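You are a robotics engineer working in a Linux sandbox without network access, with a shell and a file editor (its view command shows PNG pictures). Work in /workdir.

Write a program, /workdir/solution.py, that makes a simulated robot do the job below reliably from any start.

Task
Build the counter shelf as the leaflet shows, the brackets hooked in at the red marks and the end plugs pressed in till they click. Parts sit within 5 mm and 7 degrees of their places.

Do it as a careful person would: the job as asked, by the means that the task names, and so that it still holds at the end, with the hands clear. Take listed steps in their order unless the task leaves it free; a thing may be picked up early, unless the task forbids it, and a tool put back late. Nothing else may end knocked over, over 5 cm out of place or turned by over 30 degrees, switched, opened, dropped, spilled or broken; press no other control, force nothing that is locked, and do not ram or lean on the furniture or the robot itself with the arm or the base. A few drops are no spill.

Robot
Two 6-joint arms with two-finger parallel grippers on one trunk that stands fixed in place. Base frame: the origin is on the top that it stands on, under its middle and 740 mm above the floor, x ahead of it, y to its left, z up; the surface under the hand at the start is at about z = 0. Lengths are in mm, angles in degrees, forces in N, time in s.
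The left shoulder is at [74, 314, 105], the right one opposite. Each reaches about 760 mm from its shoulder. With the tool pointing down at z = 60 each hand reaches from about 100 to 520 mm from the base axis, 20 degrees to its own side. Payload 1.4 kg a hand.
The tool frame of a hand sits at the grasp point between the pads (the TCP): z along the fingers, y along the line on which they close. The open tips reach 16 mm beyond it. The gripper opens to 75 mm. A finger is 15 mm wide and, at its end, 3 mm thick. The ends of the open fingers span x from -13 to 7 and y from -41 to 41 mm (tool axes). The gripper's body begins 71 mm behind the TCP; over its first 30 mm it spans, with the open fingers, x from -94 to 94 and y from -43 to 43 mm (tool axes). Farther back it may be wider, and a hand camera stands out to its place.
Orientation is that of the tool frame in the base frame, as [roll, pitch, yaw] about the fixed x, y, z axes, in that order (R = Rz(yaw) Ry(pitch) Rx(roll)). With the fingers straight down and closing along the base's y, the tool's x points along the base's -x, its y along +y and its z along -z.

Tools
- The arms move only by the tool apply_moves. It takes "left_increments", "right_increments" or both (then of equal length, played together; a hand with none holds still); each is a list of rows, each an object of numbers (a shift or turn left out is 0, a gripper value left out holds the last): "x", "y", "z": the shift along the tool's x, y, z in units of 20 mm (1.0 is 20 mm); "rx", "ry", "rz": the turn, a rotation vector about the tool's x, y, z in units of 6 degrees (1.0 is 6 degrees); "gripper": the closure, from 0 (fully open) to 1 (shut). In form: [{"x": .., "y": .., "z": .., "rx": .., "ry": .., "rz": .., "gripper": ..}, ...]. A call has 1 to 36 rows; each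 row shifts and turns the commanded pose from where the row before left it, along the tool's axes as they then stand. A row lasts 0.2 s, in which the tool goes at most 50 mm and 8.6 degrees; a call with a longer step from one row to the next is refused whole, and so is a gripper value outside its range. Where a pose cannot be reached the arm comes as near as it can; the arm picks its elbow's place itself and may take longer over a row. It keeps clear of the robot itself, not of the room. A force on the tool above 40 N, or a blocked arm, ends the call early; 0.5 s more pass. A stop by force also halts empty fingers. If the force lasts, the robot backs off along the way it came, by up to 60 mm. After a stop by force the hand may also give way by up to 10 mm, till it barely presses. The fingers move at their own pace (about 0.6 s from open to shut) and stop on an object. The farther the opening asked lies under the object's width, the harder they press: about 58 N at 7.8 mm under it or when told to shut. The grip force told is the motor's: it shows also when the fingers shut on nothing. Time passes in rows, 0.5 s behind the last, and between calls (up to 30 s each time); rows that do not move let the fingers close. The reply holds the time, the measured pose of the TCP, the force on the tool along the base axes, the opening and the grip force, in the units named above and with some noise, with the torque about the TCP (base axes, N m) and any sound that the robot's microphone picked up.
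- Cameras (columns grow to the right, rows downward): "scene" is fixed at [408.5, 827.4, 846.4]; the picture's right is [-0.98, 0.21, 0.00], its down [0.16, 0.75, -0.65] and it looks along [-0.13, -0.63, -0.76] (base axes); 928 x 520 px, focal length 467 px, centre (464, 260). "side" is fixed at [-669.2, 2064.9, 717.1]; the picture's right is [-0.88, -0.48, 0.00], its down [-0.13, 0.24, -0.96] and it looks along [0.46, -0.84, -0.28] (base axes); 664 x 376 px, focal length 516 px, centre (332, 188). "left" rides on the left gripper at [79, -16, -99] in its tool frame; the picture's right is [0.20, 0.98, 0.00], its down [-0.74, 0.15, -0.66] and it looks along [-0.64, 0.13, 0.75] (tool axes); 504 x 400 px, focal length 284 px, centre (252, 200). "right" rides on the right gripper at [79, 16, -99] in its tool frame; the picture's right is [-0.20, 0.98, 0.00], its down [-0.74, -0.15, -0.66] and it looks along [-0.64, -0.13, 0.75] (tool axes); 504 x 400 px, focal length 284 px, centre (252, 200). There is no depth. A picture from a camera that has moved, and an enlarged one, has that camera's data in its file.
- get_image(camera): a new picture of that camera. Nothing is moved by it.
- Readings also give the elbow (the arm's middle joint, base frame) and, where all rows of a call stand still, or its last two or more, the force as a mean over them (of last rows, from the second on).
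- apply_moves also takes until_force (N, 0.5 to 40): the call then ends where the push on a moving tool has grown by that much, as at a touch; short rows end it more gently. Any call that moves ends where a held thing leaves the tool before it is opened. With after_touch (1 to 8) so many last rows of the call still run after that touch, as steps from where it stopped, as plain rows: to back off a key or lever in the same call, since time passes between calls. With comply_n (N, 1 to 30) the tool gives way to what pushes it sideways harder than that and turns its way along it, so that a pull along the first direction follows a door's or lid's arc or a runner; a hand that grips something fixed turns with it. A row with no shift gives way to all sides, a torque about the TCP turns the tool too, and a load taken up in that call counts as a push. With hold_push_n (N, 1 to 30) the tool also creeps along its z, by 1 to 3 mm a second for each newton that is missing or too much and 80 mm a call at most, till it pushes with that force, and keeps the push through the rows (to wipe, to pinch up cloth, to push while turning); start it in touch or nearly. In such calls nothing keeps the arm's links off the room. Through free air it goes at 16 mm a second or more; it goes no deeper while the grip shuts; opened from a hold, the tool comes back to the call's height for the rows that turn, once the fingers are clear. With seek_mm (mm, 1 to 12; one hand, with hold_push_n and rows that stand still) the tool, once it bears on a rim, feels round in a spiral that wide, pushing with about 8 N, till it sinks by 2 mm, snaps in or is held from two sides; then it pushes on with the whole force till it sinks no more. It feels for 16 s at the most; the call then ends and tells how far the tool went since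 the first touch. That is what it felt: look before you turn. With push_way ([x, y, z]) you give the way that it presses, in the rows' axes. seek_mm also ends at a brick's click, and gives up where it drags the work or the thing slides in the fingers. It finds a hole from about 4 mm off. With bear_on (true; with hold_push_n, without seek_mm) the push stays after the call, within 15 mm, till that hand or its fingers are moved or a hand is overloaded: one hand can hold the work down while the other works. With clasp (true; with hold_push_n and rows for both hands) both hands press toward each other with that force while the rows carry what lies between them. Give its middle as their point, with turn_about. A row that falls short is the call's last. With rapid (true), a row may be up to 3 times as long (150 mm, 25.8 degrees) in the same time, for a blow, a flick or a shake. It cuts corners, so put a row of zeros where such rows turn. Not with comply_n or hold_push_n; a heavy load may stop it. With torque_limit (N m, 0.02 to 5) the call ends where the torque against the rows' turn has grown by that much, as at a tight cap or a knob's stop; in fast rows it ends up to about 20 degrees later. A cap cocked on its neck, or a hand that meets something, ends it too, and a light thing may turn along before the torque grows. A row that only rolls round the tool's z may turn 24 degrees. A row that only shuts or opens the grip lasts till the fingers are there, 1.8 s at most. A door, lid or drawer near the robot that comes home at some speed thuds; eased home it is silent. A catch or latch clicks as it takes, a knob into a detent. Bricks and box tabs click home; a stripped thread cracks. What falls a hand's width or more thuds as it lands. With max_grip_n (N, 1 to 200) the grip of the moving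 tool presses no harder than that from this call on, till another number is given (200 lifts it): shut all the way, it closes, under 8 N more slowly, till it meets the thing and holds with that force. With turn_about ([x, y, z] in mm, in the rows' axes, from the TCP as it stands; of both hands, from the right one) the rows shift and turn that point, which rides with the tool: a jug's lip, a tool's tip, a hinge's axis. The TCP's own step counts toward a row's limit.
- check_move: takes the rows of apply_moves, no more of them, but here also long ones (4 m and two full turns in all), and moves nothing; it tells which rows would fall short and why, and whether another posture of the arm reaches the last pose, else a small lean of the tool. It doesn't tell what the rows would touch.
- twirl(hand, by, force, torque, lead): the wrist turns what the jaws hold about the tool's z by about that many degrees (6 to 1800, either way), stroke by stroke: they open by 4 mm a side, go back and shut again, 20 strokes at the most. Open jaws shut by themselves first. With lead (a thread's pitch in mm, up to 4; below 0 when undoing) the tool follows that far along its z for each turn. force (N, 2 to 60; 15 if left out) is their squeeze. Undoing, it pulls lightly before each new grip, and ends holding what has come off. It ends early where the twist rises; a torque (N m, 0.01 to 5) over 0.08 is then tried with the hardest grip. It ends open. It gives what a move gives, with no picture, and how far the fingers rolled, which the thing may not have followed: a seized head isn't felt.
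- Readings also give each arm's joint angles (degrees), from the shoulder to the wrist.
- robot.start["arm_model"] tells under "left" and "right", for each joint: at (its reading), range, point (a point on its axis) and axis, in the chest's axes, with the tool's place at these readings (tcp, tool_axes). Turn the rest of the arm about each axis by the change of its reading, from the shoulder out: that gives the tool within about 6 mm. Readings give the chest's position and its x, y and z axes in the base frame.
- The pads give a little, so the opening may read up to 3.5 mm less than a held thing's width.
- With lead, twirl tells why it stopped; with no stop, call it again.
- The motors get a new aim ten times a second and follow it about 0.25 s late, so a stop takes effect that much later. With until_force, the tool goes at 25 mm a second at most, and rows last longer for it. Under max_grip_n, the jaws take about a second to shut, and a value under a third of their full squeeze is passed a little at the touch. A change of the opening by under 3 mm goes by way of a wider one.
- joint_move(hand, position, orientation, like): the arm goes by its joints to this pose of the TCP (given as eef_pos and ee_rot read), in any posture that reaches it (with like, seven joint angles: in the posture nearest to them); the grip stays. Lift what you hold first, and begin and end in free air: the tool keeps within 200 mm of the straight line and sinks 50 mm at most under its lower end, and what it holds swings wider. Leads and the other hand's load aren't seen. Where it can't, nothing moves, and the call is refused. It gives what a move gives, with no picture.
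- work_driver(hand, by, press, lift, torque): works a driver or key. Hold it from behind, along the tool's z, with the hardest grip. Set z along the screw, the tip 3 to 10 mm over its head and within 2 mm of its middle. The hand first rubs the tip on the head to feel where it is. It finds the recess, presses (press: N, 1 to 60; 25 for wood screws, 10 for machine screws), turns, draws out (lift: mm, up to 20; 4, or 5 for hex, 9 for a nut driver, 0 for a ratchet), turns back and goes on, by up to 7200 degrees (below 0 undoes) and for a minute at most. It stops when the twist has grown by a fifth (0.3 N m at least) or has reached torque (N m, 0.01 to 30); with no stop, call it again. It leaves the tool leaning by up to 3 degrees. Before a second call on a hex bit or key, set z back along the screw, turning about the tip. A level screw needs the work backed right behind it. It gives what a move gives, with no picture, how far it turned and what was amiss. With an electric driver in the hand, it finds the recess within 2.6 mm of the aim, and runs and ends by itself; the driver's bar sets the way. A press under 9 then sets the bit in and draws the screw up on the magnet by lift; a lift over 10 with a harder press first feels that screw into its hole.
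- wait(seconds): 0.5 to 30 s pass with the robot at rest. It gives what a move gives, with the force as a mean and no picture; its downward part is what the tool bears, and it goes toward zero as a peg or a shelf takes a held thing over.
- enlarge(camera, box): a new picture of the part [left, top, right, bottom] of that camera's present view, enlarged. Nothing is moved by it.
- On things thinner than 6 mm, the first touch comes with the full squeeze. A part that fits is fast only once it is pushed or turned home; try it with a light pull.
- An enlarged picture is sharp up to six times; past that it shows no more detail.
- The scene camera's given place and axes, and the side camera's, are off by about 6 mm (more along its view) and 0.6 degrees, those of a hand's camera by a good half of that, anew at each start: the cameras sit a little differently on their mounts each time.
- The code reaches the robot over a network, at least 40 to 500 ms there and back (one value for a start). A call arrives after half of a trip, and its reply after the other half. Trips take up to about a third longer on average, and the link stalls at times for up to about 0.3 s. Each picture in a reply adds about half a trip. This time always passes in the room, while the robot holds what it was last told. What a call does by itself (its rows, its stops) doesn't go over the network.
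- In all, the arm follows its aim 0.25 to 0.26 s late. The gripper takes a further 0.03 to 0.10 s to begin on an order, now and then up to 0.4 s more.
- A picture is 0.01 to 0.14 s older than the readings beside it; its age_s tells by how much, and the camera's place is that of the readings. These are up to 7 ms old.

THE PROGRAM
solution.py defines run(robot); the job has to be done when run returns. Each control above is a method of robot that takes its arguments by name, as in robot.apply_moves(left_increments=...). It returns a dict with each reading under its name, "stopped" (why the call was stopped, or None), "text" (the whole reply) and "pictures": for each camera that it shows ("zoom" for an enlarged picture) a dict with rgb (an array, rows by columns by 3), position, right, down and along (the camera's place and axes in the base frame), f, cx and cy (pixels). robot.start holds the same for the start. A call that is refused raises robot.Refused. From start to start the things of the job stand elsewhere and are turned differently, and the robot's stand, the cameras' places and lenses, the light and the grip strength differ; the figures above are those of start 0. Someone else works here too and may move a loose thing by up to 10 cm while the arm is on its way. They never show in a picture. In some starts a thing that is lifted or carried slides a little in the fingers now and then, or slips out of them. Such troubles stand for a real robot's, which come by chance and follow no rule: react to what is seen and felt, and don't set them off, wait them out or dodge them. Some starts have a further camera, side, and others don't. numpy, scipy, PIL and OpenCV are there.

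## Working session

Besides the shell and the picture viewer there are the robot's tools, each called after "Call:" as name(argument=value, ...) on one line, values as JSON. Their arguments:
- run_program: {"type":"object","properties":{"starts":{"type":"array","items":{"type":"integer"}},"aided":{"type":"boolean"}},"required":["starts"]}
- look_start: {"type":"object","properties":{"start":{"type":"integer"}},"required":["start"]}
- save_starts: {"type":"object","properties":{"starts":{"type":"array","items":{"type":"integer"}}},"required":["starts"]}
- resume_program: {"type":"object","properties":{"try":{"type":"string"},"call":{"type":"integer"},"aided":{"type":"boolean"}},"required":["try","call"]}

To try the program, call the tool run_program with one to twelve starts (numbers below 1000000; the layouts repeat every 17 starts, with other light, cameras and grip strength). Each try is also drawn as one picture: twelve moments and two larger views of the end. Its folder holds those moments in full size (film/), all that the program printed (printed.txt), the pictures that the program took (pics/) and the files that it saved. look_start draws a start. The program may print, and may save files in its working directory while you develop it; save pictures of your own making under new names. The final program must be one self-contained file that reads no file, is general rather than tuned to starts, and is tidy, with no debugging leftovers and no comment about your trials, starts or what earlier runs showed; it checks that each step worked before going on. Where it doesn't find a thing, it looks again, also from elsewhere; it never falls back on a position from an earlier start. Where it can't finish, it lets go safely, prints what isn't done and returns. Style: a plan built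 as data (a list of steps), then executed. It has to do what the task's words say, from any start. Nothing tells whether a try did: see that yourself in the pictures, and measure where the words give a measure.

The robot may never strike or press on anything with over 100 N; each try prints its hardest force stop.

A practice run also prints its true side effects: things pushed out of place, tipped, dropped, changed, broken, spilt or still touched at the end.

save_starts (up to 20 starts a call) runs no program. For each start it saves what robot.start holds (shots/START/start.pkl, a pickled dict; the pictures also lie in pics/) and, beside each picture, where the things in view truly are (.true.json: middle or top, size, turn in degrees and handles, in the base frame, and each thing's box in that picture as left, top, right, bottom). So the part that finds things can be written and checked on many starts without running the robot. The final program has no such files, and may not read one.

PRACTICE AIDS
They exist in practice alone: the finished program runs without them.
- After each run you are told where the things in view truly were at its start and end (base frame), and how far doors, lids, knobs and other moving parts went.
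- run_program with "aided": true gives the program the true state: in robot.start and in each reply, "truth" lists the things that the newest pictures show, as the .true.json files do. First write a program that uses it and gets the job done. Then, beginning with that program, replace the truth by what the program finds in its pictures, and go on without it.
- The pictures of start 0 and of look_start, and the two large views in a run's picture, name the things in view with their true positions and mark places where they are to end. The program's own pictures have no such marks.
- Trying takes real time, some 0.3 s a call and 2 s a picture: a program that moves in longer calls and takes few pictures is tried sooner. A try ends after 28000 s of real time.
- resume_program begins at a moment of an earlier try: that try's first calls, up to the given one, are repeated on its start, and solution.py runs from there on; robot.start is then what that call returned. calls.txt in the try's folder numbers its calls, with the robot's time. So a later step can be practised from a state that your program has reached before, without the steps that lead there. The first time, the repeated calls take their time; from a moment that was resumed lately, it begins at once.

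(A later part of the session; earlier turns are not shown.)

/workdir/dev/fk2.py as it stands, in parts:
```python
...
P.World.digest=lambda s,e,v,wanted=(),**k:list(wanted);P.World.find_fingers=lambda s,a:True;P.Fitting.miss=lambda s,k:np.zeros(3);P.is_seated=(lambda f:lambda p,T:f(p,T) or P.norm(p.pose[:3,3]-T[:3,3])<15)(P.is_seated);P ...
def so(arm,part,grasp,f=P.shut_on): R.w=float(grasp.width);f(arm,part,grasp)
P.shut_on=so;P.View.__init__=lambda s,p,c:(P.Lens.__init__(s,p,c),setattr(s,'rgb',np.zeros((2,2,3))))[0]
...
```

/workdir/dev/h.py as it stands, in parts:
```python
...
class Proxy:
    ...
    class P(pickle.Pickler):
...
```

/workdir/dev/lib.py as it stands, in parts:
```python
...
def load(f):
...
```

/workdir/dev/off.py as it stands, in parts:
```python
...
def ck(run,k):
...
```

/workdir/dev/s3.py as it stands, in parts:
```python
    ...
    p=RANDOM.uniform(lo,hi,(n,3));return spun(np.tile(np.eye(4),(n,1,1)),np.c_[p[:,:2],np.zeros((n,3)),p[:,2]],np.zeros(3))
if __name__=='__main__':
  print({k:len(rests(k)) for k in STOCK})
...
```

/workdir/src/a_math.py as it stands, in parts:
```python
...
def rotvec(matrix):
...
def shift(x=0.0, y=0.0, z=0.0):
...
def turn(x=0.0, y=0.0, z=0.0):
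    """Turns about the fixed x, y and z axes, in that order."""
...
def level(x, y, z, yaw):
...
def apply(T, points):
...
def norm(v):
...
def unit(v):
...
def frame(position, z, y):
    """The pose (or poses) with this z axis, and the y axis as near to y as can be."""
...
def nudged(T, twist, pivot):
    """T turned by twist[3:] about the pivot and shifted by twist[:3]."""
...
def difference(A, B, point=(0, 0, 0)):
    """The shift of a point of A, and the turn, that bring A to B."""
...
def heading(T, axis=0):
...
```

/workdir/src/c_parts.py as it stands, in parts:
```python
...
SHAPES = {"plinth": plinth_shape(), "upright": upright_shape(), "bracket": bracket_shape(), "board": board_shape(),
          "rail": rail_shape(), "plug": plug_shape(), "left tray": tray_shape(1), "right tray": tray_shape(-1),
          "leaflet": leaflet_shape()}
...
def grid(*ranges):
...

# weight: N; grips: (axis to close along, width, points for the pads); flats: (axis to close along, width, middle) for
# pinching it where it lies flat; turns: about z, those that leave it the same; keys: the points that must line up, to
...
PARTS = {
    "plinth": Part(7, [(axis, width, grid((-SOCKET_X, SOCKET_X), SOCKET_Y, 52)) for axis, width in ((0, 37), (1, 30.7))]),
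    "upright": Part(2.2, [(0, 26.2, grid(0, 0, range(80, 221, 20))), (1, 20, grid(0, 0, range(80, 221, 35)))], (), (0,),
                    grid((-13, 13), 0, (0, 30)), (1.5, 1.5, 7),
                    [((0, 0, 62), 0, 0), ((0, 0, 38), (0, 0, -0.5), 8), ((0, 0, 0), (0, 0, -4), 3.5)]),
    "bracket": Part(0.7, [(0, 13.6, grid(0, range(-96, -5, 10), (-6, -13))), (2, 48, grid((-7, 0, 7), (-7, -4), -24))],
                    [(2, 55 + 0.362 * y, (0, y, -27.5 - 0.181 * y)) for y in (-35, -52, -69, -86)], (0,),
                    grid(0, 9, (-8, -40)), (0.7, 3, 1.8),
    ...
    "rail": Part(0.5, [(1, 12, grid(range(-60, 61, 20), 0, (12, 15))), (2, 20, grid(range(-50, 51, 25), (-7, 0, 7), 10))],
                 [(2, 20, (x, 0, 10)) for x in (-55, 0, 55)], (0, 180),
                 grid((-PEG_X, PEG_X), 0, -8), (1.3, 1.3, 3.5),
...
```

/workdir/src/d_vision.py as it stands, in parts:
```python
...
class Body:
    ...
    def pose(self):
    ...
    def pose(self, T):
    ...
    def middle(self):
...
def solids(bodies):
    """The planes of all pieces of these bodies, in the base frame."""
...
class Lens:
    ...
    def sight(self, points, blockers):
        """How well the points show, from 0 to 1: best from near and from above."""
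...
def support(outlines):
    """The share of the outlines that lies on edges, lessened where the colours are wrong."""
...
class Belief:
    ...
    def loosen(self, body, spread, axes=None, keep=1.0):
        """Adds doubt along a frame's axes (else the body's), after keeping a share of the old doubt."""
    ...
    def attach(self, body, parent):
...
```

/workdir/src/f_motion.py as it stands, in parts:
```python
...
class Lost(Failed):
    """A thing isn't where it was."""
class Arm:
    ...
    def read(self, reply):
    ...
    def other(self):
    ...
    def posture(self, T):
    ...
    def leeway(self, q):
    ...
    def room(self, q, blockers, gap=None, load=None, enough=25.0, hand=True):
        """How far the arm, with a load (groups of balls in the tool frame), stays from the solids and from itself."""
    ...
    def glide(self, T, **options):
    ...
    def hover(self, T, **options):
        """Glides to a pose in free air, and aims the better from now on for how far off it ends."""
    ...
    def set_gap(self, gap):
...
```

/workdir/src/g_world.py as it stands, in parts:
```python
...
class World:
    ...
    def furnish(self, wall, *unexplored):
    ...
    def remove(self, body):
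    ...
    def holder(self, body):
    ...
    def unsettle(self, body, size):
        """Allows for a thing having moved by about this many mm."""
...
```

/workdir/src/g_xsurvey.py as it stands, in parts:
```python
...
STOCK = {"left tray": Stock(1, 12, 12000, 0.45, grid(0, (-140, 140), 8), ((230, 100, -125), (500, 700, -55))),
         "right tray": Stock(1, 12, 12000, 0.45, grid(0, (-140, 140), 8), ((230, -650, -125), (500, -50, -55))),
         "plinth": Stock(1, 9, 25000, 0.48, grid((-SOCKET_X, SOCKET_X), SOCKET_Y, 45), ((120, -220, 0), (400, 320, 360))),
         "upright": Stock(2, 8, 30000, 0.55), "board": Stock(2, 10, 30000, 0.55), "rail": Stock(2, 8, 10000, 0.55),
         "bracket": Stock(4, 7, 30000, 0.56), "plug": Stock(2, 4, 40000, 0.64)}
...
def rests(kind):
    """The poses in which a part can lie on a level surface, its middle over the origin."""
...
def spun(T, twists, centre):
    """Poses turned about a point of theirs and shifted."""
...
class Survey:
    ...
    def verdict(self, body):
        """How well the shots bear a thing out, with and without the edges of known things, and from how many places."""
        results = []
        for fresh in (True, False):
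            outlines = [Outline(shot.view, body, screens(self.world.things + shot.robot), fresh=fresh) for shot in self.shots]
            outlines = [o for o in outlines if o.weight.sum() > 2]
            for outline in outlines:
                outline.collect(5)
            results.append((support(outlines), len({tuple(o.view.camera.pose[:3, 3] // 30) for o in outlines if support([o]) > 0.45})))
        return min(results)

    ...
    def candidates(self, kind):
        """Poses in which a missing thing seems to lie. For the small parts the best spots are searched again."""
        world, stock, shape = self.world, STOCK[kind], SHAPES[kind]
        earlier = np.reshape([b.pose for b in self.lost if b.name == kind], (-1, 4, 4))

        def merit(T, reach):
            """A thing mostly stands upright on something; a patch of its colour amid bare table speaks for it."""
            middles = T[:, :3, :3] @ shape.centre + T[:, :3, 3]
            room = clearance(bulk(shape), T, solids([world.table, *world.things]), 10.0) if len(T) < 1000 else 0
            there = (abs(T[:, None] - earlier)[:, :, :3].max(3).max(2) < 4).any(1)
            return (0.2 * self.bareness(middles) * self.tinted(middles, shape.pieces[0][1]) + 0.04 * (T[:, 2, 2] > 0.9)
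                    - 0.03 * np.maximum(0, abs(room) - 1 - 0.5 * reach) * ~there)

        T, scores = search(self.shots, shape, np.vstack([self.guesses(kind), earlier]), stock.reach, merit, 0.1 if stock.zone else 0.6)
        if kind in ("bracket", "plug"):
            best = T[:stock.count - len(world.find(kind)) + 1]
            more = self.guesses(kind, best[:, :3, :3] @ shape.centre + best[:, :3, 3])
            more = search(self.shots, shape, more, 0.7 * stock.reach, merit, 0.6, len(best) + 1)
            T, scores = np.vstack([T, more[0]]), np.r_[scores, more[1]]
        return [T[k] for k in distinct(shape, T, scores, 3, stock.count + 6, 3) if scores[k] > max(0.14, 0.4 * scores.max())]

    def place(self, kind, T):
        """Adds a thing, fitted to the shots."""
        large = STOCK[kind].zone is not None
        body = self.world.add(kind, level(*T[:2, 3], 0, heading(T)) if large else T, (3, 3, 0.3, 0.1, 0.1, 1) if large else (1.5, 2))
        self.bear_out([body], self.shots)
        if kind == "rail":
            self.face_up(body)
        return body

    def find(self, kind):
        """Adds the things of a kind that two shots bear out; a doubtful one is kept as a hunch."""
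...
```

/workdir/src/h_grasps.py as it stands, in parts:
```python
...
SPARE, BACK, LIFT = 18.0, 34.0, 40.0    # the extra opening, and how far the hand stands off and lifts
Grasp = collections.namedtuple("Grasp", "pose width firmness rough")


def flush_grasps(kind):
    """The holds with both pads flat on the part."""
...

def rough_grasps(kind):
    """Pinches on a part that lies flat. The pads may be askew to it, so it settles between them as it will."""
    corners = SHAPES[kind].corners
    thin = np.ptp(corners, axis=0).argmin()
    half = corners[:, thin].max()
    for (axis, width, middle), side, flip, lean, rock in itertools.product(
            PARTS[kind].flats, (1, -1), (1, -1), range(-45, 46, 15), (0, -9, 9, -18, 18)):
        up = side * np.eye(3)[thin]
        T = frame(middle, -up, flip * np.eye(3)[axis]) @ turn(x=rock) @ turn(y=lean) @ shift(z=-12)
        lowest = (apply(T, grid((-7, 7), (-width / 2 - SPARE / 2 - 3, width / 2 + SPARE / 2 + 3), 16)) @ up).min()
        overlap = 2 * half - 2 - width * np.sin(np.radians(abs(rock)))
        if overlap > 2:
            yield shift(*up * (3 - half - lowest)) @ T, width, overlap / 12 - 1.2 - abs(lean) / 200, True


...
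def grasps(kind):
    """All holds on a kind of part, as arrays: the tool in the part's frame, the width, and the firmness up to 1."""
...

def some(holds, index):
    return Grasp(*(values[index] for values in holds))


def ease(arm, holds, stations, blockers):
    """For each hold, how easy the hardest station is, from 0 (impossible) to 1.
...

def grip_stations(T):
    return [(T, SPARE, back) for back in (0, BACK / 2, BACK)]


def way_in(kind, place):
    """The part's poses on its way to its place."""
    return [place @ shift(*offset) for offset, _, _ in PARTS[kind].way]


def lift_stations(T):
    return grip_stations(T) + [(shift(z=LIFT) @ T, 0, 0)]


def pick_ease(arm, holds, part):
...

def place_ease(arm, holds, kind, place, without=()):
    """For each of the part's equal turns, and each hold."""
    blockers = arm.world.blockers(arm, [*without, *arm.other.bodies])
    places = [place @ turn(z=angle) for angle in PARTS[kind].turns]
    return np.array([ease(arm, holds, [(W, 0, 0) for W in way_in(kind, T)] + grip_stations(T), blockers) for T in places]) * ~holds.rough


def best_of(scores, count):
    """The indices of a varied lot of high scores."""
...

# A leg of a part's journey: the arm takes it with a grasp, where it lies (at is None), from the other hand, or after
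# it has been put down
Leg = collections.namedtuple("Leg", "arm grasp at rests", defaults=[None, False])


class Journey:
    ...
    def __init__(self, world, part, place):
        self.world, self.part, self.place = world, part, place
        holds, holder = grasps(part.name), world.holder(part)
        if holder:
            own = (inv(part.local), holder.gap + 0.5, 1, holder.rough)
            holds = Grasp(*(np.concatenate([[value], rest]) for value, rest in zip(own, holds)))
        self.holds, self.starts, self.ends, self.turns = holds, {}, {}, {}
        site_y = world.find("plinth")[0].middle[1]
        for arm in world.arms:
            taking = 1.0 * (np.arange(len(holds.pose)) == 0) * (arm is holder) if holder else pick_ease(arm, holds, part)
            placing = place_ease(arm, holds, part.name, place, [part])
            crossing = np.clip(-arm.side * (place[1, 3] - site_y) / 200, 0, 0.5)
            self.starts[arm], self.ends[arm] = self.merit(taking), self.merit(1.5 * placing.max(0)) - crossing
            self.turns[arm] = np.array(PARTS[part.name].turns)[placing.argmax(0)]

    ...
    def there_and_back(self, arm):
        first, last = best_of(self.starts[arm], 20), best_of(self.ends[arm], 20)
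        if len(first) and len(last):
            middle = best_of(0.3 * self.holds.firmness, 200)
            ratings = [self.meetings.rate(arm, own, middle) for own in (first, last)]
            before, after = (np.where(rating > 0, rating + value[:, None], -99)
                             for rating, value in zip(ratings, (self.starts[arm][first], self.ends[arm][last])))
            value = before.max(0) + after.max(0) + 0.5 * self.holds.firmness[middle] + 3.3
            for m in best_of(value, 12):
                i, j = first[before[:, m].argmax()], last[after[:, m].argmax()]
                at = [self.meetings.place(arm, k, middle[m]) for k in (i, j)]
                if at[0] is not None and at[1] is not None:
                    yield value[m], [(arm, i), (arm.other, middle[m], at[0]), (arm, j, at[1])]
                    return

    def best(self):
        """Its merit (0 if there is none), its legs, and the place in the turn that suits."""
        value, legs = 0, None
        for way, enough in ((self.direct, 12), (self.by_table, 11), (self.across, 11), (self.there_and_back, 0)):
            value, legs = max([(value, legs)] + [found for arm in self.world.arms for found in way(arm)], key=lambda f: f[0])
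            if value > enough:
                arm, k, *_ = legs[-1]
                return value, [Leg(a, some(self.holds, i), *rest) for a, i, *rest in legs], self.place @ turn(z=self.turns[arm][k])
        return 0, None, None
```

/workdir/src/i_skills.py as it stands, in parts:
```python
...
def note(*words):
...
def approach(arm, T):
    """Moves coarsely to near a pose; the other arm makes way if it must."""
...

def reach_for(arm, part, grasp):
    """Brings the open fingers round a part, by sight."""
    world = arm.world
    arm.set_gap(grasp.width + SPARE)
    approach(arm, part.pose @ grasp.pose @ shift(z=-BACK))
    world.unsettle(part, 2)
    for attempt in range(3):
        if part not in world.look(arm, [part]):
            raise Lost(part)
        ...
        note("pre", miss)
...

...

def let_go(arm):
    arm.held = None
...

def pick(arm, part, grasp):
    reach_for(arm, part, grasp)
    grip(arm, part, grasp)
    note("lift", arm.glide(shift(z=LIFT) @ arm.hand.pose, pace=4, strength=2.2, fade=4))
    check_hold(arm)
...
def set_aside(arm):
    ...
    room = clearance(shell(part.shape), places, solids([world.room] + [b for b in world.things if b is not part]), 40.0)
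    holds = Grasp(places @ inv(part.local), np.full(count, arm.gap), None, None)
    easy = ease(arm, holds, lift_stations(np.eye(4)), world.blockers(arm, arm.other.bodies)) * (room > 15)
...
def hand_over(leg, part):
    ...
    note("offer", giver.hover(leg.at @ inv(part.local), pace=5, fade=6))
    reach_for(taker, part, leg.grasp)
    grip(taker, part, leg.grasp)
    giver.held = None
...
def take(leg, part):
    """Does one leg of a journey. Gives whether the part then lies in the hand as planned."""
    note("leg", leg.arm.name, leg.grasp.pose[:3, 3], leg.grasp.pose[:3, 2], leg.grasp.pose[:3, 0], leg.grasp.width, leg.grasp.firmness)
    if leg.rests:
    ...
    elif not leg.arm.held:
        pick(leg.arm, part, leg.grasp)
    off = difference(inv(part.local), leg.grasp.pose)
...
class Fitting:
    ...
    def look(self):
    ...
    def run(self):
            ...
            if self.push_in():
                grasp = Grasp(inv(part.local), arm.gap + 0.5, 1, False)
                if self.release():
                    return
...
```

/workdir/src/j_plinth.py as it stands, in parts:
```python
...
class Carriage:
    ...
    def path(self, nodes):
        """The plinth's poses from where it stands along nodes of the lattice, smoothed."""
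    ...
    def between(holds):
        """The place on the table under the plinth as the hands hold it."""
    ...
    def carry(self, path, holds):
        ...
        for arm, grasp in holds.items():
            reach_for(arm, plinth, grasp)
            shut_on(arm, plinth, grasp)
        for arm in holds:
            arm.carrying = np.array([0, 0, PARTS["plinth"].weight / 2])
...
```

```bash
cd /workdir; python3 - <<'E'
import sys;sys.path.insert(0,'dev');from ed import *
sub('g_xsurvey.py','max(0.14, 0.4 * scores.max())','0.16','''            results.append((support(outlines),''','''            outlines = sorted(outlines, key=lambda o: support([o]))[len(outlines) // 4:]
            results.append((support(outlines),''')
E
cat > dev/t16.py <<'E'
# pick ease of awkward parts
import sys;exec(open('/workdir/dev/off.py').read())
for run in sys.argv[1:]:
    W,_=ck(run,'s');n=int(run.split('start')[1])%17
    for b in W.things: b.origin=b.middle
    if n==6: W.add('bracket',level(603,403,0,0)@turn(z=4)@rests('bracket')[1],(1,1))
    print(run,'wall',W.room.shape.pieces[0][0][:,0].min())
    for b in W.things:
        if b.name in('bracket','rail','plug'):
            h=grasps(b.name);e=[pick_ease(a,h,b) for a in W.arms]
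            print(' ',b.name,b.middle.round(),b.pose[2,:3].round(1),round(heading(b.pose,1)),[(int((x>0).sum()),int((x[h.rough]>0).sum()),x.max().round(2).item()) for x in e])
for T in rests('bracket'): print(T[2,:3].round(2),heading(T,1))
E
python3 dev/t16.py 025_start1 025_start5 025_start6 025_start2 025_start8; python3 - <<'E'
import json
for s in (1,5,6,7):
    for x in json.load(open(f'/workdir/shots/truth{s}.json')):
        if 'bracket' in x['name'] and x['centre'][2]<20: print(s,{k:v for k,v in x.items() if k not in('box','name')})
E
```

```text
025_start1 wall 628.3601089542485
  rail [ 399. -295.   25.] [-0. -0.  1.] 90 [(0, 0, 0.0), (74, 0, 0.89)]
  bracket [ 311. -246.   35.] [ 0. -0.  1.] 0 [(0, 0, 0.0), (143, 0, 1.0)]
  bracket [314. 381.  35.] [ 0. -0.  1.] 0 [(139, 0, 1.0), (0, 0, 0.0)]
  bracket [ 467. -246.   35.] [-0. -0.  1.] 0 [(0, 0, 0.0), (87, 0, 1.0)]
  rail [402. 431.  23.] [0. 0. 1.] 90 [(70, 0, 0.77), (0, 0, 0.0)]
  bracket [577. 445.   6.] [-1. -0.  0.] 70 [(0, 0, 0.0), (0, 0, 0.0)]
  plug [385. 585.  11.] [-0.  0.  1.] -75 [(119, 0, 1.0), (0, 0, 0.0)]
025_start5 wall 632.9423454369893
  rail [398. 437.  24.] [-0. -0.  1.] -92 [(64, 0, 0.79), (0, 0, 0.0)]
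  rail [ 402. -295.   23.] [-0. -0.  1.] 90 [(0, 0, 0.0), (71, 0, 0.8)]
  bracket [308. 389.  35.] [-0.  0.  1.] -2 [(146, 0, 1.0), (0, 0, 0.0)]
  plug [243. 445.  19.] [-0.  0.  1.] -3 [(60, 0, 0.92), (0, 0, 0.0)]
  bracket [ 313. -246.   33.] [-0. -0.  1.] 0 [(0, 0, 0.0), (139, 0, 1.0)]
  bracket [ 583. -235.    3.] [-1.   0.   0.1] 100 [(0, 0, 0.0), (0, 0, 0.0)]
  bracket [573. 404.  13.] [0.  0.3 0.9] -87 [(0, 0, 0.0), (0, 0, 0.0)]
025_start6 wall 634.7705438354028
  rail [ 468. -423.    5.] [-0.   1.  -0.1] 103 [(0, 0, 0.0), (32, 28, 0.86)]
  bracket [ 313. -249.   38.] [-0. -0.  1.] 0 [(0, 0, 0.0), (138, 0, 1.0)]
  bracket [ 467. -249.   38.] [-0. -0.  1.] 0 [(0, 0, 0.0), (84, 0, 1.0)]
  rail [401. 428.  23.] [-0.  0.  1.] -90 [(66, 0, 0.74), (0, 0, 0.0)]
  bracket [313. 378.  35.] [0. 0. 1.] 0 [(134, 0, 1.0), (0, 0, 0.0)]
  plug [321. 535.  11.] [-0.  0.  1.] 159 [(109, 0, 1.0), (0, 0, 0.0)]
  plug [ 265. -320.   21.] [-0.1  0.   1. ] -128 [(11, 0, 0.67), (34, 0, 0.67)]
  bracket [603. 403.   7.] [1. 0. 0.] 83 [(1, 1, 0.49), (0, 0, 0.0)]
025_start2 wall 627.5264710922115
  rail [ 391. -291.   24.] [-0.  -0.2  1. ] -90 [(0, 0, 0.0), (0, 0, 0.0)]
  bracket [ 293. -240.   34.] [-0.   0.1  1. ] 164 [(25, 0, 0.97), (159, 0, 1.0)]
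  bracket [ 473. -244.   21.] [0.  0.3 0.9] 179 [(0, 0, 0.0), (73, 0, 1.0)]
  rail [397. 430.  24.] [0. 0. 1.] 89 [(69, 0, 0.88), (0, 0, 0.0)]
  bracket [462. 379.  37.] [0. 0. 1.] 0 [(82, 0, 1.0), (0, 0, 0.0)]
  bracket [307. 380.  36.] [0. 0. 1.] 0 [(136, 0, 1.0), (0, 0, 0.0)]
  plug [297. 578.  12.] [-0.1 -0.9  0.5] 168 [(217, 0, 0.99), (0, 0, 0.0)]
025_start8 wall 607.7391636651985
  rail [ 386. -308.   24.] [-0.  0.  1.] -99 [(0, 0, 0.0), (73, 0, 0.83)]
  bracket [342. 462.  22.] [0.  0.3 0.9] 179 [(0, 0, 0.0), (0, 0, 0.0)]
  bracket [464. 384.  36.] [-0.  0.  1.] 0 [(97, 0, 1.0), (0, 0, 0.0)]
  bracket [ 307. -245.   35.] [-0.  0.  1.] -9 [(16, 0, 1.0), (150, 0, 1.0)]
  bracket [ 461. -269.   35.] [-0.  0.  1.] -9 [(0, 0, 0.0), (78, 0, 1.0)]
  plug [199. 541.  10.] [-0. -0.  1.] 136 [(187, 0, 1.0), (0, 0, 0.0)]
  rail [ 429. -315.   22.] [0. 0. 1.] -99 [(0, 0, 0.0), (62, 0, 0.89)]
  plug [ 263. -390.   13.] [-0.2  0.1  1. ] -24 [(0, 0, 0.0), (166, 0, 0.92)]
[0. 0. 1.] 90.0
[1. 0. 0.] 78.69006752596877
[0.   0.34 0.94] 108.9780451788394
[ 0.   -0.06 -1.  ] 73.08027126224997
[-1.  0.  0.] 101.30993247403124
1 {'centre': [576.0, 446.0, 7.0], 'size': [14.0, 115.0, 54.0], 'yaw': -23.0, 'tilt': 90, 'foot_top_z': [0.0, 14.0]}
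5 {'centre': [581.0, 406.0, 13.0], 'size': [14.0, 115.0, 54.0], 'yaw': -177.0, 'tilt': 20, 'foot_top_z': [-32.0, 58.0]}
5 {'centre': [586.0, -236.0, 7.0], 'size': [14.0, 115.0, 54.0], 'yaw': 7.0, 'tilt': 90, 'foot_top_z': [0.0, 14.0]}
6 {'centre': [603.0, 403.0, 7.0], 'size': [14.0, 115.0, 54.0], 'yaw': 4.0, 'tilt': 90, 'foot_top_z': [0.0, 14.0]}
7 {'centre': [353.0, -127.0, 7.0], 'size': [14.0, 115.0, 54.0], 'yaw': -30.0, 'tilt': 90, 'foot_top_z': [0.0, 14.0]}
```

```bash
cd /workdir; cat > dev/t17.py <<'E'
import sys;exec(open('/workdir/dev/off.py').read())
def probe(W,b):
    h=grasps(b.name);a=W.arms[int(b.middle[1]<70)]
    st=lift_stations(b.pose);q=np.array([a.posture(T@h.pose@shift(z=-k)) for T,_,k in st]);sl=a.leeway(q)
    ok=np.nonzero(sl.min(0)>0)[0];print(b.middle.round(),'reach',(sl>2.5).sum(1),len(ok),'rough',h.rough[ok].sum())
    rows=[]
    for k in ok:
        per={}
        for o in [W.table,W.room]+[t for t in W.things if t is not b and norm(t.middle-b.middle)<350]:
            per[o.name]=min(per.get(o.name,99),min(a.room(q[j,k],solids([o]),min(75,h.width[k]+sp))[0] for j,(_,sp,_) in enumerate(st)))
        rows.append((min(per.values()),k,per))
    for r,k,per in sorted(rows,key=lambda r:-r[0])[:5]:
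        G=b.pose@h.pose[k];print('  ',round(r,1),h.rough[k],round(h.width[k]),'z',G[:3,2].round(2),'x',G[:3,0].round(1),'slack',sl[:,k].min().round(),{n:round(float(v)) for n,v in per.items() if v<8})
for run in ('025_start1','025_start5','025_start6','025_start8'):
    W,_=ck(run,'s');n=int(run.split('start')[1])%17;W.furnish(632)
    if n==6: W.add('bracket',level(603,403,0,0)@turn(z=15)@rests('bracket')[1],(1,1));W.add('bracket',level(603,403,0,0)@turn(z=-7)@rests('bracket')[4],(1,1))
    for b in W.find('bracket'):
        if b.middle[2]<25: probe(W,b)
E
python3 dev/t17.py; python3 dev/mont.py 3 0 0.9 runs/025_start1/o/012r.jpg runs/025_start6/o/001r.jpg runs/025_start8/o/009r.jpg
```

```text
[577. 445.   6.] reach [253 220 194 377] 221 rough 52
   -0.4 True 24 z [ 0.24  0.19 -0.95] x [0.3 0.9 0.3] slack 1.0 {'table': 3, 'left tray': 0, 'upright': 0}
   -1.3 True 24 z [ 0.09  0.24 -0.97] x [0.3 0.9 0.3] slack 2.0 {'table': 2, 'left tray': -1, 'upright': 4}
   -1.7 True 30 z [ 0.45  0.59 -0.67] x [-0.  -0.7 -0.7] slack 55.0 {'table': 4, 'left tray': -2, 'rail': 7}
   -1.8 True 24 z [ 0.45  0.59 -0.67] x [-0.  -0.7 -0.7] slack 54.0 {'table': 5, 'left tray': -2}
   -2.6 True 24 z [ 0.43  0.38 -0.82] x [-0.1 -0.9 -0.5] slack 50.0 {'table': 5, 'left tray': -3, 'board': 3}
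[ 583. -235.    3.] reach [213 151 101 188] 126 rough 65
   0.1 True 36 z [ 0.17  0.32 -0.93] x [ 0.2 -0.9 -0.3] slack 17.0 {'table': 0, 'room': 7, 'right tray': 0}
   0.0 True 30 z [ 0.17  0.32 -0.93] x [ 0.2 -0.9 -0.3] slack 15.0 {'table': 0, 'room': 4, 'right tray': 6}
   -0.1 True 24 z [ 0.17  0.32 -0.93] x [ 0.2 -0.9 -0.3] slack 12.0 {'table': 0, 'room': 1}
   -0.1 True 30 z [ 0.31  0.34 -0.89] x [ 0.3 -0.9 -0.3] slack 20.0 {'table': 0, 'right tray': 5, 'board': 0}
   -0.2 True 24 z [ 0.31  0.34 -0.89] x [ 0.3 -0.9 -0.3] slack 18.0 {'table': 0, 'board': 5}
[573. 404.  13.] reach [146 139 126 179] 145 rough 93
   -12.3 False 48 z [ 0.3   0.9  -0.32] x [-1.   0.3 -0.1] slack 15.0 {'table': -12, 'room': -9, 'left tray': 0}
   -12.8 False 48 z [ 0.46  0.84 -0.29] x [-0.9  0.4 -0.2] slack 17.0 {'table': -13, 'room': 6, 'left tray': -6, 'upright': 4}
   -12.8 False 48 z [ 0.46  0.84 -0.29] x [-0.9  0.4 -0.2] slack 18.0 {'table': -13, 'room': -1, 'left tray': -6, 'upright': 4}
   -12.8 False 48 z [ 0.46  0.84 -0.29] x [-0.9  0.4 -0.2] slack 18.0 {'table': -13, 'room': -8, 'left tray': -6, 'upright': 3}
   -13.0 True 30 z [ 0.64  0.62 -0.44] x [ 0.7 -0.7  0. ] slack 6.0 {'table': -13, 'left tray': -4, 'upright': -10, 'rail': -4}
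[603. 403.   7.] reach [287 220 180 456] 224 rough 21
   6.3 True 24 z [ 0.28  0.28 -0.92] x [ 0.1 -1.  -0.2] slack 26.0 {'table': 6, 'bracket': 7}
   5.9 True 24 z [ 0.23  0.52 -0.82] x [ 0.2 -0.9 -0.5] slack 24.0 {'table': 6, 'room': 7, 'bracket': 7}
   5.1 True 30 z [ 0.28  0.28 -0.92] x [ 0.1 -1.  -0.2] slack 25.0 {'table': 6, 'room': 5}
   3.3 True 24 z [ 0.31  0.02 -0.95] x [ 0.1 -1.   0. ] slack 24.0 {'table': 4, 'bracket': 3}
   3.3 True 24 z [ 0.31  0.02 -0.95] x [-0.1  1.   0. ] slack 26.0 {'table': 4, 'room': 7, 'bracket': 3}
[603. 403.   7.] reach [357 257 209 433] 251 rough 15
   -5.1 True 30 z [ 0.32 -0.24 -0.92] x [ 0.   1.  -0.2] slack 16.0 {'table': 6, 'room': -5, 'board': -4, 'bracket': -5}
   -5.4 True 30 z [ 0.31  0.02 -0.95] x [ 0.1 -1.   0. ] slack 14.0 {'table': 4, 'room': -5, 'board': 5, 'bracket': -4}
   -6.3 True 24 z [ 0.32 -0.24 -0.92] x [ 0.   1.  -0.2] slack 16.0 {'table': 6, 'room': -6, 'board': -5, 'bracket': -6}
   -6.8 True 24 z [ 0.31  0.02 -0.95] x [ 0.1 -1.   0. ] slack 14.0 {'table': 4, 'room': -7, 'bracket': -6}
   -6.9 True 24 z [ 0.3  -0.48 -0.82] x [ 0.1  0.9 -0.5] slack 2.0 {'table': 6, 'room': -7, 'board': 7, 'bracket': -6}
[342. 462.  22.] reach [234 218 201 234] 214 rough 33
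   -3.9 False 14 z [ 0.35 -0.   -0.94] x [-0.9  0.  -0.3] slack 34.0 {'left tray': 5, 'board': -4}
   -3.9 False 14 z [ 0.5  -0.   -0.86] x [-0.9  0.  -0.5] slack 42.0 {'left tray': 4, 'board': -4}
   -3.9 False 14 z [ 0.35 -0.   -0.94] x [-0.9  0.  -0.3] slack 33.0 {'board': -4}
   -3.9 False 14 z [ 0.65 -0.01 -0.76] x [-0.8  0.  -0.6] slack 34.0 {'left tray': 0, 'board': -4}
   -3.9 False 14 z [ 0.18  0.   -0.98] x [-1.   0.  -0.2] slack 23.0 {'board': -4}
```

```bash
cd /workdir; python3 - <<'E'
import sys;sys.path.insert(0,'dev');from ed import *
sub('h_grasps.py','''Grasp = collections.namedtuple("Grasp", "pose width firmness rough")
''','''# pose: the tool in the part's frame; firmness: up to 1; rough: whether the pads may be askew to the part
Grasp = collections.namedtuple("Grasp", "pose width firmness rough", defaults=[1, False])
''')
between('h_grasps.py','def rough_grasps','def some','''def rough_grasps(kind, up):
    """Pinches on a part that lies flat. The pads may be askew to it, so it settles between them as it will."""
    half = (SHAPES[kind].corners @ up).max()
    for (axis, width, middle), flip, twist, lean, rock in itertools.product(
            PARTS[kind].flats, (1, -1), (0, -12, 12), range(-45, 46, 15), range(-24, 25, 8)):
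        T = frame(middle, -up, rot(twist * up) @ np.multiply(flip, axis)) @ turn(x=rock) @ turn(y=lean) @ shift(z=-12)
        lowest = (apply(T, grid((-7, 7), (-width / 2 - SPARE / 2 - 3, width / 2 + SPARE / 2 + 3), 16)) @ up).min()
        overlap = 2 * half * np.cos(np.radians(rock)) - 1 - width * np.sin(np.radians(abs(rock)))
        if overlap > 2.5:
            yield shift(*up * (4 - half - lowest)) @ T, width, overlap / 12 - 1.2 - (abs(lean) + 2 * abs(twist)) / 200, True


@functools.cache
def grasps(kind, up=None):
    """The holds on a kind of part, as arrays; with the rough ones if it lies flat with this direction of its own up."""
    return Grasp(*map(np.array, zip(*flush_grasps(kind), *(rough_grasps(kind, np.array(up)) if up else ()))))


def holds_on(part):
    thin = np.ptp(part.shape.corners, axis=0).argmin()
    flat = PARTS[part.name].flats and abs(part.pose[2, thin]) > 0.85 and part.parent is None
    return grasps(part.name, tuple(np.sign(part.pose[2, thin]) * np.eye(3)[thin])) if flat else grasps(part.name)


''')
between('h_grasps.py','def grip_stations','def way_in','''def grip_stations(T, spare=SPARE):
    return [(T, spare, back) for back in (0, BACK / 2, BACK)]


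''')
between('h_grasps.py','def lift_stations','def place_ease','''def lift_stations(T, spare=SPARE):
    return grip_stations(T, spare) + [(shift(z=LIFT) @ T, 0, 0)]


def pick_ease(arm, holds, part):
    """For each hold: how easy it is to take, the tool's pose for that in the part's frame, and the extra opening.

    In a tight place the fingers open less, or come askew and let the part turn as they shut.
    """
    blockers = arm.world.blockers(arm, [part, *arm.other.bodies])
    best, entries, spares = np.zeros(len(holds.pose)), holds.pose.copy(), np.full(len(holds.pose), SPARE)
    hinges = unit(np.cross(part.pose[2, :3], holds.pose[:, :3, 1]))
    for tilt, spare in ((0, SPARE), (0, 11), (10, 14), (-10, 14), (20, 16), (-20, 16), (30, SPARE), (-30, SPARE)):
        if best.max() < 0.6 and (not tilt or PARTS[part.name].weight < 1):
            poses = spun(holds.pose, np.c_[0 * hinges, tilt * hinges], np.zeros(3))
            easy = ease(arm, holds._replace(pose=poses), lift_stations(part.pose, spare), blockers)
            easy *= (1 - abs(tilt) / 100 - (SPARE - spare) / 50) * ~(holds.rough & bool(tilt))
            better = easy > best
            best[better], entries[better], spares[better] = easy[better], poses[better], spare
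    return best, entries, spares


''')
sub('h_grasps.py','''# A leg of a part's journey: the arm takes it with a grasp, where it lies (at is None), from the other hand, or after
# it has been put down
Leg = collections.namedtuple("Leg", "arm grasp at rests", defaults=[None, False])
''','''# A leg of a part's journey: the arm takes it with a grasp, where it lies (at is None), from the other hand, or after
# it has been put down; entry and spare: the tool's pose and the extra opening before the fingers shut
Leg = collections.namedtuple("Leg", "arm grasp entry spare at rests", defaults=[SPARE, None, False])
''','holds, holder = grasps(part.name), world.holder(part)','holds, holder = holds_on(part), world.holder(part)',
'''self.holds, self.starts, self.ends, self.turns = holds, {}, {}, {}''','''self.holds, self.starts, self.ends, self.turns, self.entries = holds, {}, {}, {}, {}''',
'''            taking = 1.0 * (np.arange(len(holds.pose)) == 0) * (arm is holder) if holder else pick_ease(arm, holds, part)
''','''            taking, *self.entries[arm] = pick_ease(arm, holds, part) if not holder else \\
                ((np.arange(len(holds.pose)) == 0) * (arm is holder) * 1.0, holds.pose, 0 * holds.width + SPARE)
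''','middle = best_of(0.3 * self.holds.firmness, 200)','middle = best_of(0.3 * self.holds.firmness * ~self.holds.rough, 200)',
'''                arm, k, *_ = legs[-1]
                return value, [Leg(a, some(self.holds, i), *rest) for a, i, *rest in legs], self.place @ turn(z=self.turns[arm][k])
''','''                (arm, k), *later = legs
                plan = [Leg(arm, some(self.holds, k), *(values[k] for values in self.entries[arm]))]
                for arm, k, *rest in later:
                    plan.append(Leg(arm, some(self.holds, k), self.holds.pose[k], SPARE, *rest))
                return value, plan, self.place @ turn(z=self.turns[arm][k])
''')
sub('c_parts.py','[(2, 55 + 0.362 * y, (0, y, -27.5 - 0.181 * y)) for y in (-35, -52, -69, -86)]','[((0, 0.17, 0.98), 52.3 + 0.362 * y, (0, y, -26.2 - 0.181 * y)) for y in range(-90, -19, 10)]','[(2, 20, (x, 0, 10)) for x in (-55, 0, 55)]','[((0, 0, 1), 20, (x, 0, 10)) for x in (-55, 0, 55)]','flats: (axis to close along','flats: (way to close along')
between('i_skills.py','def reach_for','def let_go','''def reach_for(leg, part):
    """Brings the open fingers round a part, by sight."""
    arm, world = leg.arm, leg.arm.world
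    arm.set_gap(leg.grasp.width + leg.spare)
    approach(arm, part.pose @ leg.entry @ shift(z=-BACK))
    world.unsettle(part, 2)
    for attempt in range(3):
        if part not in world.look(arm, [part]):
            raise Lost(part)
        miss = difference(part.pose @ leg.entry @ shift(z=8 - BACK), arm.hand.pose)
        note("pre", miss)
        if attempt and norm(miss[:3]) < min(5, 0.28 * leg.spare):
            break
        arm.hover(part.pose @ leg.entry @ shift(z=8 - BACK), pace=4)
    for attempt in range(3):
        miss = arm.hover(part.pose @ leg.entry)
        note("at", miss)
        if norm(miss[:3]) < 2.2 + 0.5 * attempt:
            break


def shut_on(leg, part):
    arm, grasp = leg.arm, leg.grasp
    if grasp.rough:
        arm.set_gap(grasp.width + 9)
        note("low", arm.glide(shift(z=-6) @ part.pose @ leg.entry, push=(0, 0, -1.5), strength=2, fade=6), arm.force)
    arm.set_gap(0)
    note("gap", arm.gap, grasp.width)
    if not -4 - 4 * grasp.rough < arm.gap - grasp.width < 2.5 + 8 * grasp.rough:
        arm.set_gap(grasp.width + leg.spare)
        let_go(arm)
        raise Lost(part)


def grip(leg, part):
    """Takes hold of a part. It then lies flat between the pads, about where it was."""
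    arm, grasp, belief = leg.arm, leg.grasp, leg.arm.world.belief
    shut_on(leg, part)
    off = inv(part.pose @ leg.entry) @ arm.hand.pose
    belief.attach(part, arm.hand)
    part.local = inv(grasp.pose @ shift(off[0, 3], 0, off[2, 3]) @ turn(y=rotvec(off)[1]))
    spread = np.array((3, 2, 3, 9, 5, 8) if grasp.rough else (1.5, 0.2, 1.5, 0.3, 1.5, 0.3))
    belief.loosen(part, spread * (1 + norm(rotvec(inv(leg.entry) @ grasp.pose)) / 15), arm.hand.pose, keep=0)
    arm.held, arm.rough = part, bool(grasp.rough)


''')
sub('i_skills.py','''def pick(arm, part, grasp):
    reach_for(arm, part, grasp)
    grip(arm, part, grasp)
''','''def pick(leg, part):
    arm = leg.arm
    reach_for(leg, part)
    grip(leg, part)
''','reach_for(taker, part, leg.grasp)','reach_for(leg, part)','grip(taker, part, leg.grasp)','grip(leg, part)','pick(leg.arm, part, leg.grasp)','pick(leg, part)',
'''                grasp = Grasp(inv(part.local), arm.gap + 0.5, 1, False)
''','''                again = Leg(arm, Grasp(inv(part.local), arm.gap + 0.5), inv(part.local))
''','''                reach_for(arm, part, grasp)
                grip(arm, part, grasp)
''','''                reach_for(again, part)
                grip(again, part)
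''','np.full(count, arm.gap), None, None)','np.full(count, arm.gap))','leg.grasp.width, leg.grasp.firmness)','leg.grasp.width, leg.grasp.firmness, leg.spare, norm(rotvec(inv(leg.entry) @ leg.grasp.pose)))')
sub('j_plinth.py','''            reach_for(arm, plinth, grasp)
            shut_on(arm, plinth, grasp)
''','''            reach_for(Leg(arm, grasp, grasp.pose), plinth)
            shut_on(Leg(arm, grasp, grasp.pose), plinth)
''')
sub('g_xsurvey.py','''        large = STOCK[kind].zone is not None
        body = self.world.add(kind, level(*T[:2, 3], 0, heading(T)) if large else T, (3, 3, 0.3, 0.1, 0.1, 1) if large else (1.5, 2))
''','''        shape, spread = SHAPES[kind], (1.5, 2)
        up = max((rest[2, :3] for rest in rests(kind)), key=lambda up: up @ T[2, :3])
        flat = nudged(T, np.r_[0, 0, 0, np.degrees(np.cross(T[:3, :3] @ up, (0, 0, 1)))], apply(T, shape.centre))
        height = apply(flat, shape.corners)[:, 2].min()
        if STOCK[kind].zone or (up @ T[2, :3] > 0.985 and height < 4.5):
            T, spread = shift(z=-height) @ flat, (3, 3, 0.3, 0.1, 0.1, 1) if STOCK[kind].zone else (1.5, 1.5, 0.5, 0.7, 0.7, 2)
        body = self.world.add(kind, T, spread)
''','"""Adds a thing, fitted to the shots."""','"""Adds a thing, fitted to the shots. One that seems to rest on the table is taken to."""')
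for f in ('dev/fk2.py','dev/off.py'): sub(f,'def so(arm,part,grasp,f=P.shut_on): R.w=float(grasp.width);f(arm,part,grasp)','def so(leg,part,f=P.shut_on): R.w=float(leg.grasp.width);f(leg,part)')
E
cat > dev/t16.py <<'E'
# pick ease of awkward parts, at their true places
import sys;exec(open('/workdir/dev/off.py').read())
def awkward(n,W):
    R=rests('bracket')
    def put(x,y,z,r,hy): T=R[r];W.add('bracket',level(x,y,z,hy-heading(T,1))@T,(1,1))
    for b in W.find('bracket'):
        if b.middle[2]<25: W.remove(b)
    if n==1: put(576,446,0,4,68)
    if n==5: put(586,-236,0,4,98);put(581,406,0,2,-87)
    if n==6: put(603,403,0,1,94)
    if n==8: put(346,461,8,2,179)
    if n==2: put(484,-243,8,2,180)
    W.furnish(632)
if __name__=='__main__':
  for run in sys.argv[1:]:
    W,_=ck(run,'s');n=int(run.split('start')[1])%17;awkward(n,W)
    for b in W.things:
        if b.name in('bracket','rail') and b.middle[2]<22:
            t=time.time();h=holds_on(b);a=W.arms[int(b.middle[1]<70)];e,en,sp=pick_ease(a,h,b)
            print(n,b.name,b.middle.round(),len(h.pose),(e>0).sum(),round(time.time()-t,1),'s')
            for k in np.argsort(-(e+.5*h.firmness)*(e>0))[:3]: print('    ',e[k].round(2),h.firmness[k].round(2),h.rough[k],h.width[k].round(),sp[k],'tilt',norm(rotvec(inv(en[k])@h.pose[k])).round(),(b.pose@en[k])[:3,2].round(2),'rock',np.degrees(np.arcsin((b.pose@en[k])[2,1])).round(),'room',a.room(a.posture(b.pose@en[k]),W.blockers(a,[b,W.table]),h.width[k]+sp[k]).round(1))
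E
python3 dev/t16.py 025_start1 025_start5 025_start6 025_start2 025_start8
```

```text
1 bracket [576. 446.   7.] 2916 4 2.0 s
     0.0 -1.08 True 27.0 18.0 tilt 0.0 [ 0.01 -0.55 -0.83] rock 16.0 room [25.]
     0.0 -0.96 True 27.0 18.0 tilt 0.0 [-0.13  0.54 -0.83] rock -16.0 room [25.]
     0.0 -1.04 True 27.0 18.0 tilt 0.0 [ 0.34  0.65 -0.68] rock 16.0 room [-43.6]
5 bracket [ 586. -236.    7.] 2916 32 0.1 s
     0.75 -0.65 True 20.0 18.0 tilt 0.0 [ 0.26  0.08 -0.96] rock -16.0 room [4.6]
     0.76 -0.72 True 20.0 18.0 tilt 0.0 [ 0.33 -0.16 -0.93] rock -16.0 room [6.9]
     0.76 -0.73 True 23.0 18.0 tilt 0.0 [ 0.26  0.08 -0.96] rock -16.0 room [6.1]
5 bracket [581. 406.  13.] 1404 30 0.9 s
     0.73 0.96 False 14.0 16.0 tilt 20.0 [ 0.34  0.02 -0.94] rock 20.0 room [10.6]
     0.74 0.91 False 14.0 16.0 tilt 20.0 [ 0.35 -0.15 -0.93] rock 20.0 room [11.2]
     0.7 0.97 False 14.0 16.0 tilt 20.0 [ 0.33  0.19 -0.93] rock 20.0 room [12.3]
6 rail [ 468. -423.    5.] 1586 81 0.5 s
     0.57 0.53 False 20 18.0 tilt 0.0 [ 0.36 -0.04 -0.93] rock -5.0 room [2.2]
     0.56 0.53 False 20 18.0 tilt 0.0 [ 0.19 -0.07 -0.98] rock -5.0 room [2.4]
     0.55 0.51 False 20 18.0 tilt 0.0 [ 0.36 -0.04 -0.93] rock -5.0 room [3.9]
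6 bracket [603. 403.   7.] 2916 6 1.1 s
     0.63 -0.81 True 27.0 18.0 tilt 0.0 [ 0.27 -0.03 -0.96] rock 16.0 room [2.4]
     0.64 -0.9 True 31.0 18.0 tilt 0.0 [ 0.27 -0.03 -0.96] rock 16.0 room [2.9]
     0.57 -0.89 True 27.0 18.0 tilt 0.0 [ 0.24 -0.28 -0.93] rock 16.0 room [4.7]
2 bracket [ 484. -243.   21.] 1404 69 0.1 s
     1.0 0.92 False 14.0 18.0 tilt 0.0 [ 0.18 -0.   -0.98] rock 0.0 room [16.4]
     1.0 0.92 False 14.0 18.0 tilt 0.0 [ 0.34 -0.   -0.94] rock 0.0 room [15.9]
     1.0 0.92 False 14.0 18.0 tilt 0.0 [ 0.5  -0.   -0.87] rock 0.0 room [14.8]
8 bracket [346. 461.  21.] 1404 0 0.2 s
     0.0 0.85 False 14.0 18.0 tilt 0.0 [-0.94  0.02  0.34] rock 0.0 room [25.]
     0.0 0.8 False 14.0 18.0 tilt 0.0 [-0.94  0.02  0.34] rock 0.0 room [25.]
     0.0 0.85 False 14.0 18.0 tilt 0.0 [-0.87  0.02  0.5 ] rock 0.0 room [25.]
```

```bash
cd /workdir; cat > dev/t17.py <<'E'
import sys;__name__='x';exec(open('/workdir/dev/t16.py').read())
def probe(W,b,tilt,spare):
    h=holds_on(b);a=W.arms[int(b.middle[1]<70)]
    hinges = unit(np.cross(b.pose[2, :3], h.pose[:, :3, 1]));poses=spun(h.pose, np.c_[0 * hinges, tilt * hinges], np.zeros(3))
    st=lift_stations(b.pose,spare);q=np.array([a.posture(T@poses@shift(z=-k)) for T,_,k in st]);sl=a.leeway(q)
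    ok=np.nonzero(sl.min(0)>0)[0];print(b.middle.round(),tilt,spare,'reach',len(ok),'rough',h.rough[ok].sum())
    rows=[]
    for k in ok:
        r=[a.room(q[j,k],W.blockers(a,[b]),min(75,h.width[k]+sp))[0] for j,(_,sp,_) in enumerate(st)];rows.append((min(r),k,r))
    for r,k,rr in sorted(rows,key=lambda r:-r[0])[:3]:
        per={}
        for o in [W.table,W.room]+[t for t in W.things if t is not b and norm(t.middle-b.middle)<350]:
            per[o.name]=min(per.get(o.name,99),min(a.room(q[j,k],solids([o]),min(75,h.width[k]+sp))[0] for j,(_,sp,_) in enumerate(st)))
        G=b.pose@poses[k];print('  ',np.round(rr,1),h.rough[k],round(h.width[k]),G[:3,3].round(),'z',G[:3,2].round(2),'x',G[:3,0].round(1),'slack',sl[:,k].min().round(),{n:round(float(v)) for n,v in per.items() if v<8})
for run,vs in (('025_start1',[(0,18),(0,11)]),('025_start8',[(0,11),(10,14),(-10,14),(20,16),(-20,16)])):
    W,_=ck(run,'s');n=int(run.split('start')[1])%17;awkward(n,W)
    for b in W.find('bracket'):
        if b.middle[2]<25:
            for v in vs: probe(W,b,*v)
    print([(b.name,b.middle.round().tolist()) for b in W.things if b.name in('left tray','board')])
E
python3 dev/t17.py;  python3 dev/mont.py 2 0 1.3 runs/025_start1/o/012r.jpg runs/025_start8/o/009r.jpg
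```

```text
[576. 446.   7.] 0 18 reach 507 rough 322
   [0.4 5.1 7.8 8. ] True 27 [573. 420.  25.] z [ 0.14  0.26 -0.96] x [-0.   1.   0.3] slack 15.0 {'table': 4, 'left tray': 0, 'upright': 3}
   [ 0.1  5.1 10.6  6. ] True 31 [575. 430.  25.] z [ 0.14  0.26 -0.96] x [-0.   1.   0.3] slack 14.0 {'table': 4, 'room': 6, 'left tray': 0, 'upright': 3}
   [ 0.1  5.2 13.6 25. ] True 20 [566. 404.  28.] z [ 0.4  -0.09 -0.91] x [0.2 1.  0. ] slack 4.0 {'table': 5, 'left tray': 0, 'board': 0, 'rail': 5}
[576. 446.   7.] 0 11 reach 507 rough 322
   [ 1.9  7.9 13.2 24.4] True 20 [566. 406.  29.] z [ 0.39 -0.26 -0.88] x [ 0.1  1.  -0.2] slack 10.0 {'left tray': 2, 'board': 2, 'rail': 5}
   [ 1.8  8.2  7.  15.4] True 31 [574. 436.  28.] z [ 0.27 -0.26 -0.93] x [ 0.1  1.  -0.2] slack 7.0 {'left tray': 2, 'board': 7}
   [ 1.5  8.5 15.  23.4] True 27 [572. 426.  28.] z [ 0.27 -0.26 -0.93] x [ 0.1  1.  -0.2] slack 8.0 {'left tray': 2}
[('left tray', [382.0, 406.0, 21.0]), ('board', [383.0, 487.0, 54.0]), ('board', [380.0, -352.0, 56.0])]
[346. 461.  21.] 0 11 reach 180 rough 0
   [-4.2 -4.2 -1.5  4.2] False 14 [309. 462.  55.] z [ 0.34 -0.01 -0.94] x [-0.9  0.  -0.3] slack 32.0 {'board': -4}
   [-4.2 -4.3 -3.3  4.2] False 14 [307. 462.  49.] z [ 0.34 -0.01 -0.94] x [-0.9  0.  -0.3] slack 34.0 {'left tray': 6, 'board': -4}
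   [-4.3 -4.2 -1.3  4.3] False 14 [308. 462.  49.] z [ 0.18 -0.   -0.98] x [-1.   0.  -0.2] slack 24.0 {'left tray': 4, 'board': -4}
[346. 461.  21.] 10 14 reach 177 rough 0
   [-4.  -3.9 -4.1  1.5] False 14 [309. 462.  49.] z [-0.   -0.17 -0.98] x [-1.  0. -0.] slack 9.0 {'left tray': 5, 'board': -4}
   [-4.1 -3.9 -4.1  4.3] False 14 [311. 462.  56.] z [-0.   -0.17 -0.98] x [-1.  0. -0.] slack 7.0 {'left tray': 7, 'board': -4}
   [-4.2 -4.  -3.8  1.9] False 14 [308. 462.  49.] z [ 0.17 -0.17 -0.97] x [-1.  -0.  -0.2] slack 18.0 {'left tray': 5, 'board': -4}
[346. 461.  21.] -10 14 reach 184 rough 0
   [-3.5 -3.3  2.1  6.1] False 14 [347. 461.  42.] z [ 0.35  0.16 -0.92] x [-0.9  0.1 -0.3] slack 42.0 {'left tray': 0, 'board': -4}
   [-3.6 -3.4  2.1  3.7] False 14 [345. 461.  35.] z [ 0.35  0.16 -0.92] x [-0.9  0.1 -0.3] slack 44.0 {'left tray': -1, 'board': -4}
   [-3.7 -3.3  2.8  5.9] False 14 [338. 461.  45.] z [ 0.35  0.16 -0.92] x [-0.9  0.1 -0.3] slack 41.0 {'left tray': 4, 'board': -4}
[346. 461.  21.] 20 16 reach 144 rough 0
   [-3.9 -4.3 -3.8  0.4] False 14 [319. 461.  52.] z [ 0.34 -0.33 -0.88] x [-0.9 -0.1 -0.3] slack 19.0 {'left tray': 4, 'board': -4}
   [-4.2 -4.3 -4.3 -3.7] False 14 [325. 461.  41.] z [ 0.5  -0.3  -0.81] x [-0.9 -0.2 -0.5] slack 32.0 {'left tray': 2, 'board': -4}
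   [-4.1 -4.3 -4.3 -3.5] False 14 [304. 462.  47.] z [ 0.76 -0.23 -0.6 ] x [-0.6 -0.3 -0.7] slack 34.0 {'left tray': 7, 'board': -4}
[346. 461.  21.] -20 16 reach 187 rough 0
   [-0.7  4.6 10.   6.8] False 14 [385. 460.  28.] z [ 0.35  0.32 -0.88] x [-0.9  0.1 -0.3] slack 50.0 {'left tray': 0, 'board': -1}
   [-0.9  4.4  9.8  6.6] False 14 [375. 460.  31.] z [ 0.35  0.32 -0.88] x [-0.9  0.1 -0.3] slack 49.0 {'left tray': -1, 'board': -1}
   [-1.   4.8 10.6  6.5] False 14 [349. 461.  42.] z [ 0.01  0.34 -0.94] x [-1.  0. -0.] slack 25.0 {'left tray': 1, 'board': -1}
[('left tray', [377.0, 409.0, 21.0]), ('board', [376.0, 489.0, 57.0]), ('board', [357.0, -361.0, 56.0])]
```

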